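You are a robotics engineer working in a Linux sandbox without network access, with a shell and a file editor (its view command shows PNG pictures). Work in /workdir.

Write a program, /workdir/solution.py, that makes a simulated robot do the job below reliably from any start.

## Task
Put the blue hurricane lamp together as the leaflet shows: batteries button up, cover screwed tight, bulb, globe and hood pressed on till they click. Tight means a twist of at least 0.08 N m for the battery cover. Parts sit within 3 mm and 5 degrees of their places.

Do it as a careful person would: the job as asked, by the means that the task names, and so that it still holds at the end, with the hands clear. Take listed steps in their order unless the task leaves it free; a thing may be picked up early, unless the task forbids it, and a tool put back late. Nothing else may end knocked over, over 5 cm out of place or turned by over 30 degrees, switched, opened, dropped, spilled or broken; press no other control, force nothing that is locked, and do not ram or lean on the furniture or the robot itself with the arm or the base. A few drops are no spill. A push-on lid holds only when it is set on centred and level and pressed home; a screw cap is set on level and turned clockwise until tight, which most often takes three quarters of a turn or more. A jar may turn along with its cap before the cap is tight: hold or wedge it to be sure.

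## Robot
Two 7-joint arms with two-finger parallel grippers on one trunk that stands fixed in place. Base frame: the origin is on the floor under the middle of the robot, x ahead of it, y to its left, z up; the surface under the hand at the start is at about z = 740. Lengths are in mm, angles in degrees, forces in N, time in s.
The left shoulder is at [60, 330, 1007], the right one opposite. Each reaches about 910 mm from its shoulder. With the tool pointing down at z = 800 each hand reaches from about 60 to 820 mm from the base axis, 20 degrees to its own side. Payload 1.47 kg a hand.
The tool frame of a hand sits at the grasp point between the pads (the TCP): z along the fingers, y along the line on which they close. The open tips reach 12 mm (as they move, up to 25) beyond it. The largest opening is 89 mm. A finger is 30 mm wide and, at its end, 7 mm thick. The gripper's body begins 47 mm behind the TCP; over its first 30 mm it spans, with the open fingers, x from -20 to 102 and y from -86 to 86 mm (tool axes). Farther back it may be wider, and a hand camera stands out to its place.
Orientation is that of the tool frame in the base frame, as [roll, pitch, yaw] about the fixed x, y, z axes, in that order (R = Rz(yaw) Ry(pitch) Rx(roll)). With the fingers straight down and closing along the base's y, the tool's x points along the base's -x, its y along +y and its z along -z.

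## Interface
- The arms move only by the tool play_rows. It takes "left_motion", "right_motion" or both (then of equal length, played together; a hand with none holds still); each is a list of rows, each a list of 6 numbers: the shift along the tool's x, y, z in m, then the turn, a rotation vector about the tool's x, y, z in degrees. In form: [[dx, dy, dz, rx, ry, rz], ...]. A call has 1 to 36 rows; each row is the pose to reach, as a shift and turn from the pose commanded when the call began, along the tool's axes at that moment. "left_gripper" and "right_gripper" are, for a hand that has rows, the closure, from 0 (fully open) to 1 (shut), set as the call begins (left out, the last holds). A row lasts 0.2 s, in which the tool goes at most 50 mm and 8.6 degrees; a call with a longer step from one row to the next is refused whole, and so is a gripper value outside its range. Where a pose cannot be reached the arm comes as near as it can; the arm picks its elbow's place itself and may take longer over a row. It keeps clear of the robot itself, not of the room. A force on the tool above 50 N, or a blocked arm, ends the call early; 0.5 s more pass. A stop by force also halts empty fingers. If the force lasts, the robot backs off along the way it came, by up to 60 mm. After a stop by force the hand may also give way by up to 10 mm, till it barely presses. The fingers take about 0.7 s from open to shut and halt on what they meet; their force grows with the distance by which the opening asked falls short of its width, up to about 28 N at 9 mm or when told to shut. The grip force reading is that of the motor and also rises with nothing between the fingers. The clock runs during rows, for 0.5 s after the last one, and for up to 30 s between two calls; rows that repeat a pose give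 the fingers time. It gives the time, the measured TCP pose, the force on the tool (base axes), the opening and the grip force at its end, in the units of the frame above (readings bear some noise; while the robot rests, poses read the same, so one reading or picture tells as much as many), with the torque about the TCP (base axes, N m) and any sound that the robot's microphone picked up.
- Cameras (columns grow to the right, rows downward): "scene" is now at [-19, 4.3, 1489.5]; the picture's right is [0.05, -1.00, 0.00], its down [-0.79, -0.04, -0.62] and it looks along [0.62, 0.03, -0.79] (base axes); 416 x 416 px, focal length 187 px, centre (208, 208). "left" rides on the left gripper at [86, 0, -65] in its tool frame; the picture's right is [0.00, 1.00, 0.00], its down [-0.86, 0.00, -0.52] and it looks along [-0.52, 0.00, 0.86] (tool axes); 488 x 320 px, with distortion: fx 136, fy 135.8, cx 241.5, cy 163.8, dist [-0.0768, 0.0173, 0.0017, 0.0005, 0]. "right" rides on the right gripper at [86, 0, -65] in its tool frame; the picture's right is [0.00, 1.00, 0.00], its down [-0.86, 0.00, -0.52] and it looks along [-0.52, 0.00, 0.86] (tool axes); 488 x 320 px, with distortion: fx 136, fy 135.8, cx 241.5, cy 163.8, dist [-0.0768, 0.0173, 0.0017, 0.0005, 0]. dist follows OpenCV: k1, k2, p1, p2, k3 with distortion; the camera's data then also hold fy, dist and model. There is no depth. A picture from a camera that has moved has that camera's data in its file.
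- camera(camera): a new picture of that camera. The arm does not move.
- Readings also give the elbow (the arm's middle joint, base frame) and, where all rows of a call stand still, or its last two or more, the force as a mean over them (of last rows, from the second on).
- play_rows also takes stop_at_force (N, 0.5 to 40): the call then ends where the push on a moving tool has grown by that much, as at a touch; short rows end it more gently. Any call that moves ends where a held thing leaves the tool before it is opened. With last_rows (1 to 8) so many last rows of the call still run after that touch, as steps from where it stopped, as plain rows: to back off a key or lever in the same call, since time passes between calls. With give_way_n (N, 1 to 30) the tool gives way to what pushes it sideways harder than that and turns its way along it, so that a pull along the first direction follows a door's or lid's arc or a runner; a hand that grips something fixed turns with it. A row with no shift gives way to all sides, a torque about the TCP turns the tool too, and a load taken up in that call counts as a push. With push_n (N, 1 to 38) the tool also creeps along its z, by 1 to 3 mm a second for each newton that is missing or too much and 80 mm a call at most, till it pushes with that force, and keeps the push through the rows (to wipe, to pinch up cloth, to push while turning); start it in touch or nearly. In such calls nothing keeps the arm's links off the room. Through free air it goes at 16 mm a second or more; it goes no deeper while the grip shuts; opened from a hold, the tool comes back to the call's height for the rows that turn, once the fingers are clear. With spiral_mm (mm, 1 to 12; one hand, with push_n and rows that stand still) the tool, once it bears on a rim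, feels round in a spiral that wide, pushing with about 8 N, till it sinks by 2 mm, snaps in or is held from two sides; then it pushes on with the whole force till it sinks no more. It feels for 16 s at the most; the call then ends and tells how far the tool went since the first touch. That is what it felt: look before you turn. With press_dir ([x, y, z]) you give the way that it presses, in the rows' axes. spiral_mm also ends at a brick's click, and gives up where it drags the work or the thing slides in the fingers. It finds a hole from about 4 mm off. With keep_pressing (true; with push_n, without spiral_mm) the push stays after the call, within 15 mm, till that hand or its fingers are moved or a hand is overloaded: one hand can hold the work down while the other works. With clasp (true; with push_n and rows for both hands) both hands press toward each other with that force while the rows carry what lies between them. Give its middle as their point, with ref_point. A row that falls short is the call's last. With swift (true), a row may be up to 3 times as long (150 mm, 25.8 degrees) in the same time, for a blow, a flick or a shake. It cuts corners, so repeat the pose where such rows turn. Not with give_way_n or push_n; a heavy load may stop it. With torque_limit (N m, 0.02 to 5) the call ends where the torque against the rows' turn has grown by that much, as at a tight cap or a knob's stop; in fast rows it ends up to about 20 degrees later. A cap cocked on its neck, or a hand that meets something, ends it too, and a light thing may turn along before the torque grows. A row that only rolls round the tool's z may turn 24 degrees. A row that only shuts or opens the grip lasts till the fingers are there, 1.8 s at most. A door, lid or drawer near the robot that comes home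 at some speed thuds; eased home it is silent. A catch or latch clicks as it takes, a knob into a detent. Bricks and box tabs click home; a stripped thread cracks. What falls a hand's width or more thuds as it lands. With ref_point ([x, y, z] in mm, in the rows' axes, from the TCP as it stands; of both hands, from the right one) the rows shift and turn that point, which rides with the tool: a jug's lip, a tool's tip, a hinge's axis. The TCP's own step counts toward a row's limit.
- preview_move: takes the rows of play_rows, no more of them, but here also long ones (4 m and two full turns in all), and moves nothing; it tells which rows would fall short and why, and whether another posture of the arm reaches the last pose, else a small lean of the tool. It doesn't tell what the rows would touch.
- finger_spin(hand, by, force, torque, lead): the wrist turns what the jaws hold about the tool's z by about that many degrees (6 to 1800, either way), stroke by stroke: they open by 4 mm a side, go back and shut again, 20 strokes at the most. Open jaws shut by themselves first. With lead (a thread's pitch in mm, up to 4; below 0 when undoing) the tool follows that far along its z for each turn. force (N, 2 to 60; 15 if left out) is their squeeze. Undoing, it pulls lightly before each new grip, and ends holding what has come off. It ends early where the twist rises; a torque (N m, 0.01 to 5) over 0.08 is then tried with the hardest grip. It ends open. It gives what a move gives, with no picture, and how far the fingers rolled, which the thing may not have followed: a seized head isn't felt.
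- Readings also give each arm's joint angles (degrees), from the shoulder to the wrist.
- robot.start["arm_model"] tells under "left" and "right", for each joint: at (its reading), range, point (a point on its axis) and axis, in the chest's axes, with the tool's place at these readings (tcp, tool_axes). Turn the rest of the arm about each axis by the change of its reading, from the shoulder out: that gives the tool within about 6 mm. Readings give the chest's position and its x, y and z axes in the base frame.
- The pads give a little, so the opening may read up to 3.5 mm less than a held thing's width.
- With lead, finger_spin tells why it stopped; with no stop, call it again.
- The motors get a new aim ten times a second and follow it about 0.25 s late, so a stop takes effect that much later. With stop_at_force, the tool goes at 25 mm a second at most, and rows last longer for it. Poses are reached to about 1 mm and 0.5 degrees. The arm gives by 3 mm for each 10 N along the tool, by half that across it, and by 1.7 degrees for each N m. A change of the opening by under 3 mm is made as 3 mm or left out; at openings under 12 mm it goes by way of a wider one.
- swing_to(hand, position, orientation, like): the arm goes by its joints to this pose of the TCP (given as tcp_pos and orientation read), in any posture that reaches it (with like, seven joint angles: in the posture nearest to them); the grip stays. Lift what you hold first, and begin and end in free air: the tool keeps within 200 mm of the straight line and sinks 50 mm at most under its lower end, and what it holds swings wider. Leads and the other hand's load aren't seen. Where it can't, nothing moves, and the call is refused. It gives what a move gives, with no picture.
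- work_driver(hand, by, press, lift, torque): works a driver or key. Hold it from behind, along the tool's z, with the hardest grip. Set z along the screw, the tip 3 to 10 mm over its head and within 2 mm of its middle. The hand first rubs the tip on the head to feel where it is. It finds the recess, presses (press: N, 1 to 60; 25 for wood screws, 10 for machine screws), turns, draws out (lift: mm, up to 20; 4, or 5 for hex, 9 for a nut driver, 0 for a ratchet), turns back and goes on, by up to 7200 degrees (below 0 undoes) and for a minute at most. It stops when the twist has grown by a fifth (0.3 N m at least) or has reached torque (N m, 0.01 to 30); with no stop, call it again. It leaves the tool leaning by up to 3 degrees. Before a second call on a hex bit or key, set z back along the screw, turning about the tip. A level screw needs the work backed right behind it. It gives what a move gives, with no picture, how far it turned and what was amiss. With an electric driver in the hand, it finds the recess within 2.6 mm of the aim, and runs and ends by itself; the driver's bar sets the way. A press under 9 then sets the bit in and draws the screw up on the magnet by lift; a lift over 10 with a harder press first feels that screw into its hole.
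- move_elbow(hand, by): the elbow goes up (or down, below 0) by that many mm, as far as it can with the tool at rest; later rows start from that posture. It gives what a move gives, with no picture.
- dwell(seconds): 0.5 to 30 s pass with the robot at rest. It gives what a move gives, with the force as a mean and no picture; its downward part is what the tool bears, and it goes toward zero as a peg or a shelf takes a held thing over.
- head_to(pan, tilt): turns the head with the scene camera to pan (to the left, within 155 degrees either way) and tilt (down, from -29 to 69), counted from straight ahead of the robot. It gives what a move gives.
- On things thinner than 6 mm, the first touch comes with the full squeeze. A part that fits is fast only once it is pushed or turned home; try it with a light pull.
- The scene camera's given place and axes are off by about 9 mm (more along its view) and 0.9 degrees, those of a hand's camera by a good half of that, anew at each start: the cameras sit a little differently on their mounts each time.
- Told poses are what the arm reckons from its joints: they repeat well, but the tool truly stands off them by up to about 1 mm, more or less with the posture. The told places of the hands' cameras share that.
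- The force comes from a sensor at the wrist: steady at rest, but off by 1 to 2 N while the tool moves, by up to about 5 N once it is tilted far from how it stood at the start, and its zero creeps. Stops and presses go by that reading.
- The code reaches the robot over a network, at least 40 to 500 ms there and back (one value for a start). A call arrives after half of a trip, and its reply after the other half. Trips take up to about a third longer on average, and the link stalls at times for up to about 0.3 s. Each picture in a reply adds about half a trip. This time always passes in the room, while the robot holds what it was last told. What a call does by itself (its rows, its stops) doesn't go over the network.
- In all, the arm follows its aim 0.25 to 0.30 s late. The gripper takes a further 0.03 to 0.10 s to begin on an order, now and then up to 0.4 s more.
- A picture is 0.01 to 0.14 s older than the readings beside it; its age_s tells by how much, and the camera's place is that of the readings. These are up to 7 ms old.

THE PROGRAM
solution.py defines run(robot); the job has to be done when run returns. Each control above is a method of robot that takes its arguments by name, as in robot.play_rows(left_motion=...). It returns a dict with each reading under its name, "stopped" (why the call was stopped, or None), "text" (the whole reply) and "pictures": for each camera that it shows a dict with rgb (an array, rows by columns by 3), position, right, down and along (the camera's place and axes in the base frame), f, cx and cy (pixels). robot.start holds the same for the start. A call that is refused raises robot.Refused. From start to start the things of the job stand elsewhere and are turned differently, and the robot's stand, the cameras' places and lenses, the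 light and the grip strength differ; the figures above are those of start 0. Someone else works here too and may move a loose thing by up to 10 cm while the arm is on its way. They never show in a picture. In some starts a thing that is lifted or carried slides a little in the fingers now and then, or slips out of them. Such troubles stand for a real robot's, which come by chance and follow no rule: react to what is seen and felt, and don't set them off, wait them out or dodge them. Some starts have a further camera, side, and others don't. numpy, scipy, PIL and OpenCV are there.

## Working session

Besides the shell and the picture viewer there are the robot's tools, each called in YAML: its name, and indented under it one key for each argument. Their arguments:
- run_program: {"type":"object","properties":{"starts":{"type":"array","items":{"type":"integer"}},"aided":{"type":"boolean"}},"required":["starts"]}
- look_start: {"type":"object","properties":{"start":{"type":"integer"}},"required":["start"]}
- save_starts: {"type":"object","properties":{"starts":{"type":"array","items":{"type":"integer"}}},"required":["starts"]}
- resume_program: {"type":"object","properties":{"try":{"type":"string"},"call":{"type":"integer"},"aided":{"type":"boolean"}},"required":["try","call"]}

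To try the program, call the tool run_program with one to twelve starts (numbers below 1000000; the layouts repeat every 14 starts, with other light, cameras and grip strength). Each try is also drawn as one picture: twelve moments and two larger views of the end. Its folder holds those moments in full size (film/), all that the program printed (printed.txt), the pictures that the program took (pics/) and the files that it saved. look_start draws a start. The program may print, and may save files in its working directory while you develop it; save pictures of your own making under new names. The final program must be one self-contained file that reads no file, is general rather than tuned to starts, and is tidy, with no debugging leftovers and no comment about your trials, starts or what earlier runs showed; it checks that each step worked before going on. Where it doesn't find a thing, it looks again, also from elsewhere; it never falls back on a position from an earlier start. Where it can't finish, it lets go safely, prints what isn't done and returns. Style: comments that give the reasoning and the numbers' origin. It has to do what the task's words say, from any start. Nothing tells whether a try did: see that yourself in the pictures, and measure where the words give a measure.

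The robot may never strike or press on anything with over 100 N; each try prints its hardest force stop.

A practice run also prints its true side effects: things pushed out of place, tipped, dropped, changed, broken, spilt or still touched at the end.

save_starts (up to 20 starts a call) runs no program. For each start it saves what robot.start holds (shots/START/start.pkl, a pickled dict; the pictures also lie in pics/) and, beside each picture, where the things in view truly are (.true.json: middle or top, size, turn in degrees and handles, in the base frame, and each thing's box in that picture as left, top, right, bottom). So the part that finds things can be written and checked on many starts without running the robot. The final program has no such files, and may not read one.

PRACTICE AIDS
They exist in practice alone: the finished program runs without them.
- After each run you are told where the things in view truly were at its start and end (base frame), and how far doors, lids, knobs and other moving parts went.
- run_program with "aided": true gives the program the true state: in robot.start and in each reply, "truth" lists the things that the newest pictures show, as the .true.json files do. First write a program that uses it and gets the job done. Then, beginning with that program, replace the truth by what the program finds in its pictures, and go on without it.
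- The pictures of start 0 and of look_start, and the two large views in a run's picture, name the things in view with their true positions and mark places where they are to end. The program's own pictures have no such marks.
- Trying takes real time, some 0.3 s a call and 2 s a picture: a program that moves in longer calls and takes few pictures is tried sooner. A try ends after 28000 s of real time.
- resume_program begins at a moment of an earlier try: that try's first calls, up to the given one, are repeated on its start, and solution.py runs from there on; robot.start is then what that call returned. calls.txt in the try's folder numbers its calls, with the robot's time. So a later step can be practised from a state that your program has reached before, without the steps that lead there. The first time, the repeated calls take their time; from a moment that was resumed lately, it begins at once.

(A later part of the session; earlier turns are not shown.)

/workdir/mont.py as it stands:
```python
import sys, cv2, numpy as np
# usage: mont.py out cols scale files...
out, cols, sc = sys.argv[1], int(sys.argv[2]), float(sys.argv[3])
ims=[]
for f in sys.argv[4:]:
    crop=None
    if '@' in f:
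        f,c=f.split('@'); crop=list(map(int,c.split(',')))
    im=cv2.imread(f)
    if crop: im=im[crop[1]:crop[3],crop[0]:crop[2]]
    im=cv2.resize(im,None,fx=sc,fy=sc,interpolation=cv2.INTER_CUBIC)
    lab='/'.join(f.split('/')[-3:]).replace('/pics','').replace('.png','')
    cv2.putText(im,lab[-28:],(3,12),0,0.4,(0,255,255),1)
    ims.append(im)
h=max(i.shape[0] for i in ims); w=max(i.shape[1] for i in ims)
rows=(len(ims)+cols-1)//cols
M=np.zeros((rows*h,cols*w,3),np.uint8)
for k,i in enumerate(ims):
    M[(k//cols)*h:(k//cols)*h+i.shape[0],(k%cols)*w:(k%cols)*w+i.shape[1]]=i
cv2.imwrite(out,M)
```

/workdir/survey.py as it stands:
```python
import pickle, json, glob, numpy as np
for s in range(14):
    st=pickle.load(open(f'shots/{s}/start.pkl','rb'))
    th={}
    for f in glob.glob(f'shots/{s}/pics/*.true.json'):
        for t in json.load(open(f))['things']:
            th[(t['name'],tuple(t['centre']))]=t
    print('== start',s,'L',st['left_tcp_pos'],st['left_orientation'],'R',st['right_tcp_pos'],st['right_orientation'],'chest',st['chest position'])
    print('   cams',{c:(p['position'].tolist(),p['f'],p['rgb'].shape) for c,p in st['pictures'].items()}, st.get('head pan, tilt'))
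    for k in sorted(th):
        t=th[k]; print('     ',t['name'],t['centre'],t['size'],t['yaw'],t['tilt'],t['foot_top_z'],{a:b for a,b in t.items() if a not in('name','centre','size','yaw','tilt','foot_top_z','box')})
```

```bash
cd /workdir && cat dev/base1.py dev/e8.py dev/pio.py && python3 survey.py | head -150
```

```text
import numpy as np, json, pickle
from scipy.spatial.transform import Rotation as Rot
np.set_printoptions(precision=1,suppress=True,linewidth=200)
def unit(v):
    v=np.asarray(v,float); return v/np.linalg.norm(v)
def rpy(o): return Rot.from_euler('xyz',o,degrees=True).as_matrix()
def to_rpy(R): return Rot.from_matrix(R).as_euler('xyz',degrees=True).tolist()
def rot(axis,deg): return Rot.from_rotvec(unit(axis)*np.radians(deg)).as_matrix()
DOWN=np.diag([-1.,1.,-1.]); Z=np.array([0,0,1.])
def down(yaw=0,pitch=0): return rot([0,0,1],yaw)@rot([0,1,0],-pitch)@DOWN
CAM=np.array([86.,0,-65])
def campose(c,yaw,pitch):
    R=down(yaw,pitch); return np.array(c,float)-R@CAM,R
class Bot:
    def __init__(s,robot):
        s.r=robot; s.last=dict(robot.start); s.cmd={h:s.pose(h) for h in('left','right')}; s.truth={}
        s.n=0
    def upd(s,rep,h=None,tag=''):
        s.last.update(rep); s.n+=1
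        known=('clock','left_','right_','chest','head','left joints','right joints')
        extra=[l for l in rep['text'].split('\n') if not l.startswith(known)]
        if h:
            q,Q=s.pose(h); c,C=s.cmd[h]
            print(f"#{s.n} {s.last['clock']} {tag} {h} at {q} d {q-c} ang {np.degrees(Rot.from_matrix(C.T@Q).magnitude()):.1f} F {s.last[h+'_contact_force']} M {s.last[h+'_moment']} w {s.last[h+'_width']} g {s.last[h+'_grip_force']} j {np.round(s.last[h+'_joint angles']).astype(int)}",extra or '')
        return rep
    def pose(s,h): return np.array(s.last[h+'_tcp_pos'],float), rpy(s.last[h+'_orientation'])
    def move(s,h,p=None,R=None,width=None,grip=None,step=40,rstep=8,hold=1,tag='move',**kw):
        if R is None: R=s.cmd[h][1]
        if p is None: p=s.cmd[h][0]
        p=np.array(p,float); p0,R0=s.cmd[h]
        d=R0.T@(p-p0); rv=Rot.from_matrix(R0.T@R).as_rotvec(degrees=True)
        n=max(1,int(np.ceil(np.linalg.norm(d)/step)),int(np.ceil(np.linalg.norm(rv)/rstep)))
        rows=[list(np.r_[d/1000,rv]*(k/n)) for k in range(1,n+1)]
        a={h+'_motion':rows+[rows[-1]]*hold}; a.update(kw)
        if width is not None: grip=min(1,max(0,1-width/88.8))
        if grip is not None: a[h+'_gripper']=grip
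        rep=s.r.play_rows(**a); s.cmd[h]=(p,R); s.upd(rep,h,tag)
        if rep['stopped'] or 'push_n' in kw: s.cmd[h]=s.pose(h)
        return rep
    def by(s,h,d,**kw): return s.move(h,s.cmd[h][0]+np.array(d,float),**kw)
    def swing(s,h,p,R,like=None):
        a=dict(hand=h,position=list(map(float,p)),orientation=to_rpy(R))
        if like is not None: a['like']=list(like)
        rep=s.r.swing_to(**a); s.cmd[h]=(np.array(p,float),R); return s.upd(rep,h,'swing')
    def snap(s,h): 
        r=s.upd(s.r.camera(camera=h)); print('   pic',h,'call',s.n); return r
    def show(s,*names):
        for t in s.last.get('truth',[]):
            if any(n in t['name'] for n in names): print('   truth',t['name'],t['centre'],t['yaw'],t['tilt'],t['foot_top_z'])
def tip(w): return 12+np.sqrt(55**2-(35.5-(88.8-w)/2)**2)-42
def grasp(phi,w,hmin,depth):
    s,c=np.sin(np.radians(phi)),np.cos(np.radians(phi))
    a=np.array([-s,0,-c]); u=np.array([-c,0,s])*np.sign(phi)
    cs=np.array([[15,0,tip(w)],[-15,0,tip(w)]])
    o=a*((cs@a).min()-hmin)+u*((cs@u).max()-depth)
    return o,a,u
def tr(b,n): return np.array([t for t in b.last['truth'] if n in t['name']][0]['centre'])
def run(robot):
    b=Bot(robot); L,Rt='left','right'
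    b.move(Rt,b.pose(Rt)[0],width=42,hold=3); b.by(Rt,[0,0,100]); b.snap(Rt); b.show('lamp','cover'); C=tr(b,'cover'); C[2]=770
    b.swing(Rt,[400,-250,1000],down(0),like=[20,0,0,120,0,60,-150])
    for name,org,ax,w,hmin,depth,wopen,seat,phi in [('globe',[592,258.8,769],[-.04,-1,0],58,32,16,80,43,50)]:
        o,a,u=grasp(phi,w,hmin,depth); ax=unit(ax)
        A=np.c_[a,u,np.cross(a,u)]; R=np.c_[ax,-Z,np.cross(ax,-Z)]@A.T; p=np.array(org)-R@o
        b.swing(L,p+[0,0,130],R,like=[15,10,0,120,0,40,50]); b.move(L,p+[0,0,60],width=wopen); b.snap(L)
        b.move(L,p,step=10,stop_at_force=5); b.move(L,grip=1,hold=4); b.snap(L); b.show(name)
        b.by(L,[0,0,150],step=20); b.snap(L); b.show(name)
        R2=down(-20,phi); p2=C+[0,0,seat]-R2@o
        b.swing(L,p2+[0,0,90],R2,like=[15,10,0,120,0,-10,-150]); b.snap(L); b.show(name)
        b.move(L,p2+[0,0,20],step=10); b.snap(L); b.show(name,'cover')
        d=C-tr(b,name); d[2]=0; print('corr',d); p2=p2+d+[2.5,0,0]
        b.move(L,p2+[0,0,20],step=10); b.snap(L); b.show(name)
        b.move(L,p2+[0,0,-3],step=1,stop_at_force=3); b.snap(L); b.show(name); print('left to go',b.pose(L)[0]-p2)
        r=b.move(L,hold=2,push_n=24,spiral_mm=5,press_dir=list(R2.T@-Z),tag='spiral'); print([k for k in r]); print(r['stopped']); print('left to go',b.pose(L)[0]-p2)
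        b.snap(L); b.show(name,'cover')
        r=b.move(L,hold=2,tag='after')
import json, cv2, numpy as np
def load(path):
    d=json.load(open(path.replace('.png','.json')))
    d['rgb']=cv2.imread(path)[:,:,::-1].copy()
    for k in ('position','right','down','along'): d[k]=np.array(d[k],float)
    return d
== start 0 L [424.2, 325.2, 1023.8] [179.9, 0.1, 179.8] R [375.8, -111.2, 1068.1] [180.0, 0.0, 180.0] chest [0.1, -0.0, 1007.1]
   cams {'scene': ([-19.0, 4.3, 1489.5], 187.4, (416, 416, 3)), 'right': ([290.3, -111.6, 1133.3], 136.0, (320, 488, 3)), 'left': ([337.3, 326.0, 1087.8], 136.0, (320, 488, 3))} [3.0, 51.9]
      battery cover [468.0, -112.0, 773.0] [96.0, 96.0, 66.0] -151.0 0 [740.0, 806.0] {}
      driftwood stick [590.0, 505.0, 747.0] [78.0, 27.0, 15.0] 1.0 0 [740.0, 755.0] {}
      driftwood stick [600.0, 565.0, 747.0] [138.0, 29.0, 15.0] -2.0 0 [740.0, 755.0] {}
      lamp base [535.0, 66.0, 760.0] [110.0, 110.0, 40.0] -145.0 0 [740.0, 780.0] {}
      lamp bulb [423.0, 132.0, 751.0] [23.0, 23.0, 51.0] -55.0 88 [737.0, 765.0] {}
      lamp globe [590.0, 216.0, 769.0] [58.0, 58.0, 85.0] 7.0 90 [740.0, 798.0] {}
      lamp hood [671.0, -108.0, 763.0] [84.0, 84.0, 47.0] 119.0 0 [740.0, 787.0] {}
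      yellow battery [353.0, 275.0, 770.0] [33.0, 33.0, 61.0] -63.0 0 [740.0, 801.0] {}
      yellow battery [489.0, 260.0, 770.0] [33.0, 33.0, 61.0] 31.0 0 [740.0, 801.0] {}
      yellow battery [627.0, 339.0, 770.0] [33.0, 33.0, 61.0] -43.0 0 [740.0, 801.0] {}
== start 1 L [549.3, 356.2, 1034.8] [-180.0, 0.1, -179.9] R [445.1, -128.4, 987.7] [179.9, 0.1, 180.0] chest [0.0, 0.1, 1007.0]
   cams {'scene': ([-3919.4, 336.5, 2337.1], 174.5, (416, 416, 3)), 'right': ([359.3, -128.6, 1052.5], 136.0, (320, 488, 3)), 'left': ([462.5, 356.3, 1098.7], 136.0, (320, 488, 3)), 'side': ([1320.3, 475.2, 2329.7], 483.6, (352, 520, 3))} None
      battery cover [483.0, -11.0, 773.0] [96.0, 96.0, 66.0] -134.0 0 [740.0, 806.0] {}
      bulb holder [730.0, 40.0, 748.0] [44.0, 44.0, 16.0] -90.0 0 [740.0, 756.0] {}
      driftwood stick [640.0, 505.0, 747.0] [78.0, 27.0, 15.0] 1.0 0 [740.0, 755.0] {}
      driftwood stick [650.0, 565.0, 747.0] [138.0, 29.0, 15.0] -2.0 0 [740.0, 755.0] {}
      driftwood stick [670.0, 625.0, 747.0] [228.0, 28.0, 15.0] -2.0 0 [740.0, 755.0] {}
      lamp base [514.0, 150.0, 760.0] [110.0, 110.0, 40.0] 21.0 0 [740.0, 780.0] {}
      lamp bulb [781.0, -133.0, 751.0] [23.0, 23.0, 51.0] -3.0 88 [737.0, 765.0] {}
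      lamp globe [646.0, 60.0, 769.0] [58.0, 58.0, 85.0] -14.0 90 [740.0, 798.0] {}
      lamp hood [628.0, -76.0, 763.0] [84.0, 84.0, 47.0] -107.0 0 [740.0, 787.0] {}
      yellow battery [594.0, 280.0, 770.0] [33.0, 33.0, 61.0] 163.0 0 [740.0, 801.0] {}
      yellow battery [665.0, 203.0, 770.0] [33.0, 33.0, 61.0] -34.0 0 [740.0, 801.0] {}
      yellow battery [802.0, 117.0, 770.0] [33.0, 33.0, 61.0] -146.0 0 [740.0, 801.0] {}
== start 2 L [492.5, 401.3, 1051.5] [180.0, 0.0, -179.9] R [511.7, -30.5, 996.7] [180.0, 0.3, -179.9] chest [-0.0, 0.2, 1007.1]
   cams {'scene': ([903.2, 1182.1, 2332.6], 283.7, (416, 416, 3)), 'right': ([425.1, -31.3, 1061.1], 136.0, (320, 488, 3)), 'left': ([406.4, 402.0, 1115.6], 136.0, (320, 488, 3)), 'side': ([-2972.3, 1318.6, 2336.1], 262.8, (352, 520, 3))} None
      battery cover [629.0, 103.0, 773.0] [96.0, 96.0, 66.0] 10.0 0 [740.0, 806.0] {}
      bulb holder [730.0, 140.0, 748.0] [44.0, 44.0, 16.0] -90.0 0 [740.0, 756.0] {}
      driftwood stick [640.0, 605.0, 747.0] [78.0, 27.0, 15.0] 1.0 0 [740.0, 755.0] {}
      driftwood stick [650.0, 665.0, 747.0] [138.0, 29.0, 15.0] -2.0 0 [740.0, 755.0] {}
      lamp base [732.0, 268.0, 760.0] [110.0, 110.0, 40.0] -138.0 0 [740.0, 780.0] {}
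      lamp bulb [516.0, 201.0, 751.0] [23.0, 23.0, 51.0] -100.0 88 [737.0, 765.0] {}
      lamp globe [501.0, 86.0, 769.0] [58.0, 58.0, 85.0] -48.0 90 [740.0, 798.0] {}
      lamp hood [747.0, 4.0, 763.0] [84.0, 84.0, 47.0] -174.0 0 [740.0, 787.0] {}
      yellow battery [415.0, 274.0, 770.0] [33.0, 33.0, 61.0] 11.0 0 [740.0, 801.0] {}
      yellow battery [558.0, 273.0, 770.0] [33.0, 33.0, 61.0] 153.0 0 [740.0, 801.0] {}
      yellow battery [707.0, 416.0, 770.0] [33.0, 33.0, 61.0] -104.0 0 [740.0, 801.0] {}
== start 3 L [421.6, 383.2, 1075.6] [-179.8, 0.1, 180.0] R [462.0, -20.6, 986.5] [-179.9, 0.0, -179.9] chest [-0.2, 0.2, 1007.1]
   cams {'scene': ([1027.2, 1226.5, 2259.5], 303.4, (416, 416, 3)), 'right': ([376.0, -21.3, 1051.3], 136.0, (320, 488, 3)), 'left': ([334.9, 384.2, 1139.3], 136.0, (320, 488, 3)), 'side': ([-881.7, 2118.9, 2339.3], 417.7, (352, 520, 3))} None
      battery cover [524.0, 139.0, 773.0] [96.0, 96.0, 66.0] -159.0 0 [740.0, 806.0] {}
      bulb holder [730.0, 140.0, 748.0] [44.0, 44.0, 16.0] -90.0 0 [740.0, 756.0] {}
      lamp base [466.0, 452.0, 760.0] [110.0, 110.0, 40.0] 160.0 0 [740.0, 780.0] {}
      lamp bulb [793.0, 33.0, 751.0] [23.0, 23.0, 51.0] 40.0 88 [737.0, 765.0] {}
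      lamp globe [742.0, 250.0, 769.0] [58.0, 58.0, 85.0] -21.0 90 [740.0, 798.0] {}
      lamp hood [606.0, -32.0, 763.0] [84.0, 84.0, 47.0] -60.0 0 [740.0, 787.0] {}
      yellow battery [419.0, 251.0, 770.0] [33.0, 33.0, 61.0] 47.0 0 [740.0, 801.0] {}
      yellow battery [607.0, 278.0, 770.0] [33.0, 33.0, 61.0] 71.0 0 [740.0, 801.0] {}
      yellow battery [703.0, 52.0, 770.0] [33.0, 33.0, 61.0] 14.0 0 [740.0, 801.0] {}
== start 4 L [467.2, 244.2, 1029.2] [-179.9, 0.1, -179.9] R [431.5, -167.8, 1038.6] [-180.0, 0.0, 179.9] chest [-0.0, -0.1, 1007.1]
   cams {'scene': ([142.1, 1799.7, 2322.9], 420.0, (416, 416, 3)), 'right': ([344.6, -167.7, 1103.6], 136.0, (320, 488, 3)), 'left': ([381.3, 244.2, 1093.4], 136.0, (320, 488, 3)), 'side': ([-1996.8, 1928.0, 2324.4], 341.1, (352, 520, 3))} None
      battery cover [435.0, 129.0, 773.0] [96.0, 96.0, 66.0] 108.0 0 [740.0, 806.0] {}
      bulb holder [680.0, 40.0, 748.0] [44.0, 44.0, 16.0] -90.0 0 [740.0, 756.0] {}
      driftwood stick [590.0, 505.0, 747.0] [78.0, 27.0, 15.0] 1.0 0 [740.0, 755.0] {}
      driftwood stick [600.0, 565.0, 747.0] [138.0, 29.0, 15.0] -2.0 0 [740.0, 755.0] {}
      lamp base [661.0, -174.0, 760.0] [110.0, 110.0, 40.0] -18.0 0 [740.0, 780.0] {}
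      lamp bulb [478.0, 283.0, 751.0] [23.0, 23.0, 51.0] 80.0 88 [738.0, 764.0] {}
      lamp globe [561.0, 335.0, 769.0] [58.0, 58.0, 85.0] -82.0 90 [740.0, 798.0] {}
      lamp hood [575.0, 24.0, 763.0] [84.0, 84.0, 47.0] 137.0 0 [740.0, 787.0] {}
      yellow battery [580.0, 134.0, 770.0] [33.0, 33.0, 61.0] -79.0 0 [740.0, 801.0] {}
      yellow battery [616.0, 241.0, 770.0] [33.0, 33.0, 61.0] 77.0 0 [740.0, 801.0] {}
      yellow battery [646.0, 158.0, 770.0] [33.0, 33.0, 61.0] -115.0 0 [740.0, 801.0] {}
== start 5 L [439.3, 327.3, 1060.6] [-179.8, 0.1, -180.0] R [381.2, -89.1, 1064.0] [-180.0, 0.0, -180.0] chest [-0.1, -0.1, 1007.0]
   cams {'scene': ([-1489.7, 1991.6, 2287.2], 289.3, (416, 416, 3)), 'right': ([294.3, -88.9, 1129.2], 136.0, (320, 488, 3)), 'left': ([353.6, 327.4, 1124.6], 136.0, (320, 488, 3)), 'side': ([627.1, 1654.4, 2285.5], 322.6, (352, 520, 3))} None
      battery cover [558.0, -71.0, 773.0] [96.0, 96.0, 66.0] -84.0 0 [740.0, 806.0] {}
      driftwood stick [590.0, 505.0, 747.0] [78.0, 27.0, 15.0] 1.0 0 [740.0, 755.0] {}
      driftwood stick [600.0, 565.0, 747.0] [138.0, 29.0, 15.0] -2.0 0 [740.0, 755.0] {}
      lamp base [560.0, 100.0, 760.0] [110.0, 110.0, 40.0] -90.0 0 [740.0, 780.0] {}
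      lamp bulb [462.0, 149.0, 751.0] [23.0, 23.0, 51.0] -148.0 88 [737.0, 765.0] {}
      lamp globe [661.0, 341.0, 769.0] [58.0, 58.0, 85.0] -137.0 90 [740.0, 798.0] {}
      lamp hood [354.0, 52.0, 763.0] [84.0, 84.0, 47.0] -20.0 0 [740.0, 787.0] {}
      yellow battery [515.0, 311.0, 770.0] [33.0, 33.0, 61.0] -161.0 0 [740.0, 801.0] {}
      yellow battery [574.0, 301.0, 770.0] [33.0, 33.0, 61.0] 60.0 0 [740.0, 801.0] {}
      yellow battery [632.0, 228.0, 770.0] [33.0, 33.0, 61.0] 72.0 0 [740.0, 801.0] {}
== start 6 L [427.4, 177.3, 1077.7] [-180.0, 0.0, -180.0] R [444.0, -130.1, 1057.0] [180.0, 0.0, -180.0] chest [0.0, -0.2, 1006.9]
   cams {'scene': ([-16.1, 7.2, 1493.6], 177.4, (416, 416, 3)), 'right': ([357.1, -130.8, 1121.7], 136.0, (320, 488, 3)), 'left': ([342.0, 177.4, 1141.7], 136.0, (320, 488, 3))} [4.8, 49.1]
      battery cover [572.0, -114.0, 773.0] [96.0, 96.0, 66.0] 25.0 0 [740.0, 806.0] {}
      lamp base [512.0, 67.0, 760.0] [110.0, 110.0, 40.0] -127.0 0 [740.0, 780.0] {}
      lamp bulb [821.0, 338.0, 751.0] [23.0, 23.0, 51.0] -9.0 88 [737.0, 765.0] {}
      lamp globe [729.0, 134.0, 769.0] [58.0, 58.0, 85.0] 40.0 90 [740.0, 798.0] {}
      lamp hood [777.0, -90.0, 763.0] [84.0, 84.0, 47.0] 11.0 0 [740.0, 787.0] {}
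      yellow battery [502.0, 263.0, 770.0] [33.0, 33.0, 61.0] 163.0 0 [740.0, 801.0] {}
      yellow battery [634.0, 71.0, 770.0] [33.0, 33.0, 61.0] 42.0 0 [740.0, 801.0] {}
      yellow battery [711.0, 259.0, 770.0] [33.0, 33.0, 61.0] 58.0 0 [740.0, 801.0] {}
== start 7 L [405.8, 352.4, 1094.7] [180.0, 0.0, -180.0] R [382.2, -87.2, 1056.4] [-179.9, 0.0, -179.9] chest [-0.0, 0.2, 1007.2]
   cams {'scene': ([-21.1, 5.8, 1487.0], 168.8, (416, 416, 3)), 'right': ([295.3, -87.6, 1121.3], 136.0, (320, 488, 3)), 'left': ([320.2, 352.8, 1158.4], 136.0, (320, 488, 3))} [4.2, 53.6]
      battery cover [458.0, -24.0, 773.0] [96.0, 96.0, 66.0] -145.0 0 [740.0, 806.0] {}
      bulb holder [680.0, 40.0, 748.0] [44.0, 44.0, 16.0] -90.0 0 [740.0, 756.0] {}
      driftwood stick [590.0, 505.0, 747.0] [78.0, 27.0, 15.0] 1.0 0 [740.0, 755.0] {}
      lamp base [392.0, 124.0, 760.0] [110.0, 110.0, 40.0] 100.0 0 [740.0, 780.0] {}
      lamp bulb [715.0, -160.0, 751.0] [23.0, 23.0, 51.0] -41.0 88 [737.0, 765.0] {}
      lamp globe [662.0, 326.0, 769.0] [58.0, 58.0, 85.0] -165.0 90 [740.0, 798.0] {}
      lamp hood [622.0, -57.0, 763.0] [84.0, 84.0, 47.0] 25.0 0 [740.0, 787.0] {}
      yellow battery [390.0, 244.0, 770.0] [33.0, 33.0, 61.0] 104.0 0 [740.0, 801.0] {}
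      yellow battery [596.0, 53.0, 770.0] [33.0, 33.0, 61.0] 1.0 0 [740.0, 801.0] {}
      yellow battery [667.0, 170.0, 770.0] [33.0, 33.0, 61.0] -51.0 0 [740.0, 801.0] {}
== start 8 L [458.7, 286.1, 994.1] [180.0, 0.0, -179.9] R [385.4, -69.2, 1088.2] [-180.0, 0.0, 180.0] chest [-0.2, -0.1, 1007.2]
   cams {'scene': ([-20.4, 8.7, 1488.2], 164.4, (416, 416, 3)), 'right': ([299.7, -69.3, 1153.4], 136.0, (320, 488, 3)), 'left': ([371.6, 286.7, 1057.9], 136.0, (320, 488, 3)), 'side': ([1201.9, 528.1, 2246.2], 483.6, (352, 520, 3))} [6.1, 52.8]
      battery cover [430.0, -75.0, 773.0] [96.0, 96.0, 66.0] -37.0 0 [740.0, 806.0] {}
      bulb holder [680.0, 40.0, 748.0] [44.0, 44.0, 16.0] -90.0 0 [740.0, 756.0] {}
      driftwood stick [590.0, 505.0, 747.0] [78.0, 27.0, 15.0] 1.0 0 [740.0, 755.0] {}
      driftwood stick [600.0, 565.0, 747.0] [138.0, 29.0, 15.0] -2.0 0 [740.0, 755.0] {}
      driftwood stick [620.0, 625.0, 747.0] [228.0, 28.0, 15.0] -2.0 0 [740.0, 755.0] {}
      lamp base [562.0, 77.0, 760.0] [110.0, 110.0, 40.0] -18.0 0 [740.0, 780.0] {}
      lamp bulb [762.0, -113.0, 751.0] [23.0, 23.0, 51.0] -31.0 88 [737.0, 765.0] {}
      lamp globe [415.0, 155.0, 769.0] [58.0, 58.0, 85.0] 134.0 90 [740.0, 798.0] {}
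      lamp hood [622.0, -88.0, 763.0] [84.0, 84.0, 47.0] 2.0 0 [740.0, 787.0] {}
      leaflet [844.0, 185.0, 873.0] [420.0, 193.0, 265.0] -89.0 0 [740.0, 1005.0] {}
      yellow battery [408.0, 273.0, 770.0] [33.0, 33.0, 61.0] 144.0 0 [740.0, 801.0] {}
      yellow battery [598.0, 328.0, 770.0] [33.0, 33.0, 61.0] 155.0 0 [740.0, 801.0] {}
      yellow battery [614.0, 202.0, 770.0] [33.0, 33.0, 61.0] 41.0 0 [740.0, 801.0] {}
== start 9 L [414.3, 274.4, 1076.0] [180.0, 0.0, -180.0] R [461.7, -33.5, 1010.3] [-180.0, 0.0, -180.0] chest [-0.0, 0.1, 1006.9]
   cams {'scene': ([-21.4, 13.6, 1487.8], 183.2, (416, 416, 3)), 'right': ([374.8, -33.8, 1075.1], 136.0, (320, 488, 3)), 'left': ([328.8, 274.3, 1140.3], 136.0, (320, 488, 3))} [9.6, 53.1]
      battery cover [409.0, -51.0, 773.0] [96.0, 96.0, 66.0] -26.0 0 [740.0, 806.0] {}
      bulb holder [680.0, 40.0, 748.0] [44.0, 44.0, 16.0] -90.0 0 [740.0, 756.0] {}
      driftwood stick [590.0, 505.0, 747.0] [78.0, 27.0, 15.0] 1.0 0 [740.0, 755.0] {}
      lamp base [557.0, 128.0, 760.0] [110.0, 110.0, 40.0] 35.0 0 [740.0, 780.0] {}
      lamp bulb [546.0, -48.0, 751.0] [23.0, 23.0, 51.0] -9.0 88 [737.0, 765.0] {}
      lamp globe [727.0, 249.0, 769.0] [58.0, 58.0, 85.0] -27.0 90 [740.0, 798.0] {}
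      lamp hood [719.0, -89.0, 763.0] [84.0, 84.0, 47.0] 179.0 0 [740.0, 787.0] {}
      yellow battery [387.0, 139.0, 770.0] [33.0, 33.0, 61.0] 5.0 0 [740.0, 801.0] {}
      yellow battery [466.0, 317.0, 770.0] [33.0, 33.0, 61.0] -146.0 0 [740.0, 801.0] {}
      yellow battery [578.0, 260.0, 770.0] [33.0, 33.0, 61.0] 104.0 0 [740.0, 801.0] {}
== start 10 L [390.7, 247.8, 1055.0] [179.9, 0.1, 179.9] R [457.2, -71.5, 1008.3] [-180.0, 0.0, 180.0] chest [-0.2, -0.2, 1006.8]
   cams {'scene': ([-20.7, -1.1, 1487.4], 176.3, (416, 416, 3)), 'right': ([371.4, -71.3, 1073.3], 136.0, (320, 488, 3)), 'left': ([303.6, 247.5, 1118.9], 136.0, (320, 488, 3)), 'side': ([1218.9, 445.2, 2236.3], 483.6, (352, 520, 3))} [-0.8, 53.4]
      battery cover [441.0, -100.0, 773.0] [96.0, 96.0, 66.0] -134.0 0 [740.0, 806.0] {}
      bulb holder [680.0, 40.0, 748.0] [44.0, 44.0, 16.0] -90.0 0 [740.0, 756.0] {}
      driftwood stick [590.0, 505.0, 747.0] [78.0, 27.0, 15.0] 1.0 0 [740.0, 755.0] {}
      lamp base [580.0, 66.0, 760.0] [110.0, 110.0, 40.0] 83.0 0 [740.0, 780.0] {}
      lamp bulb [689.0, -47.0, 751.0] [23.0, 23.0, 51.0] -81.0 88 [737.0, 765.0] {}
      lamp globe [676.0, 239.0, 782.0] [58.0, 58.0, 85.0] -28.0 0 [740.0, 825.0] {}
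      lamp hood [637.0, -135.0, 763.0] [84.0, 84.0, 47.0] -27.0 0 [740.0, 787.0] {}
      yellow battery [453.0, 61.0, 770.0] [33.0, 33.0, 61.0] 54.0 0 [740.0, 801.0] {}
      yellow battery [473.0, 208.0, 770.0] [33.0, 33.0, 61.0] 161.0 0 [740.0, 801.0] {}
      yellow battery [557.0, 217.0, 770.0] [33.0, 33.0, 61.0] 2.0 0 [740.0, 801.0] {}
== start 11 L [408.0, 219.6, 1050.9] [180.0, 0.2, -179.8] R [447.7, -117.3, 1021.0] [180.0, 0.0, 179.9] chest [-0.1, -0.1, 1007.0]
   cams {'scene': ([-18.1, -5.3, 1490.8], 203.3, (416, 416, 3)), 'right': ([362.0, -117.4, 1085.7], 136.0, (320, 488, 3)), 'left': ([321.0, 220.2, 1114.7], 136.0, (320, 488, 3)), 'side': ([737.6, 1142.3, 2323.6], 247.7, (352, 520, 3))} [-3.6, 51.0]
      battery cover [491.0, -123.0, 773.0] [96.0, 96.0, 66.0] 51.0 0 [740.0, 806.0] {}
      bulb holder [730.0, 40.0, 748.0] [44.0, 44.0, 16.0] -90.0 0 [740.0, 756.0] {}
      lamp base [509.0, 51.0, 760.0] [110.0, 110.0, 40.0] -25.0 0 [740.0, 780.0] {}
      lamp bulb [785.0, 118.0, 751.0] [23.0, 23.0, 51.0] -138.0 88 [737.0, 765.0] {}
      lamp globe [647.0, 270.0, 769.0] [58.0, 58.0, 85.0] 35.0 90 [740.0, 798.0] {}
      lamp hood [701.0, -89.0, 763.0] [84.0, 84.0, 47.0] 33.0 0 [740.0, 787.0] {}
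      yellow battery [543.0, 248.0, 770.0] [33.0, 33.0, 61.0] 82.0 0 [740.0, 801.0] {}
      yellow battery [642.0, 116.0, 770.0] [33.0, 33.0, 61.0] -155.0 0 [740.0, 801.0] {}
      yellow battery [717.0, 118.0, 770.0] [33.0, 33.0, 61.0] 12.0 0 [740.0, 801.0] {}
== start 12 L [512.5, 394.2, 1056.6] [180.0, 0.0, -180.0] R [386.0, -66.6, 1094.2] [-180.0, 0.0, -179.9] chest [-0.1, 0.0, 1006.8]
   cams {'scene': ([833.4, 2146.2, 2291.9], 499.4, (416, 416, 3)), 'right': ([299.1, -66.5, 1159.3], 136.0, (320, 488, 3)), 'left': ([426.9, 393.4, 1120.6], 136.0, (320, 488, 3)), 'side': ([-1485.1, 2514.0, 2293.0], 441.0, (352, 520, 3))} None
      battery cover [565.0, -103.0, 773.0] [96.0, 96.0, 66.0] 64.0 0 [740.0, 806.0] {}
```

View /workdir/start0/pics/000_scene.png

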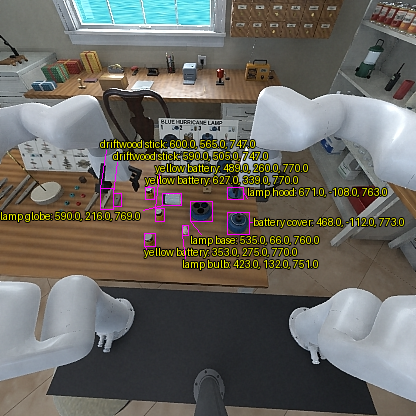

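```bash
cd /workdir && ls runs/021_start17/pics/*.png && python3 mont.py view/a.png 3 1 $(ls runs/021_start17/pics/*.png | tail -12)
```

```text
runs/021_start17/pics/000_left.png
runs/021_start17/pics/000_right.png
runs/021_start17/pics/000_scene.png
runs/021_start17/pics/000_side.png
runs/021_start17/pics/001_left.png
runs/021_start17/pics/002_right.png
runs/021_start17/pics/008_left.png
runs/021_start17/pics/010_left.png
runs/021_start17/pics/013_left.png
runs/021_start17/pics/015_left.png
runs/021_start17/pics/018_left.png
runs/021_start17/pics/021_left.png
runs/021_start17/pics/026_right.png
runs/021_start17/pics/029_right.png
runs/021_start17/pics/032_right.png
runs/021_start17/pics/034_right.png
runs/021_start17/pics/037_right.png
runs/021_start17/pics/040_right.png
```

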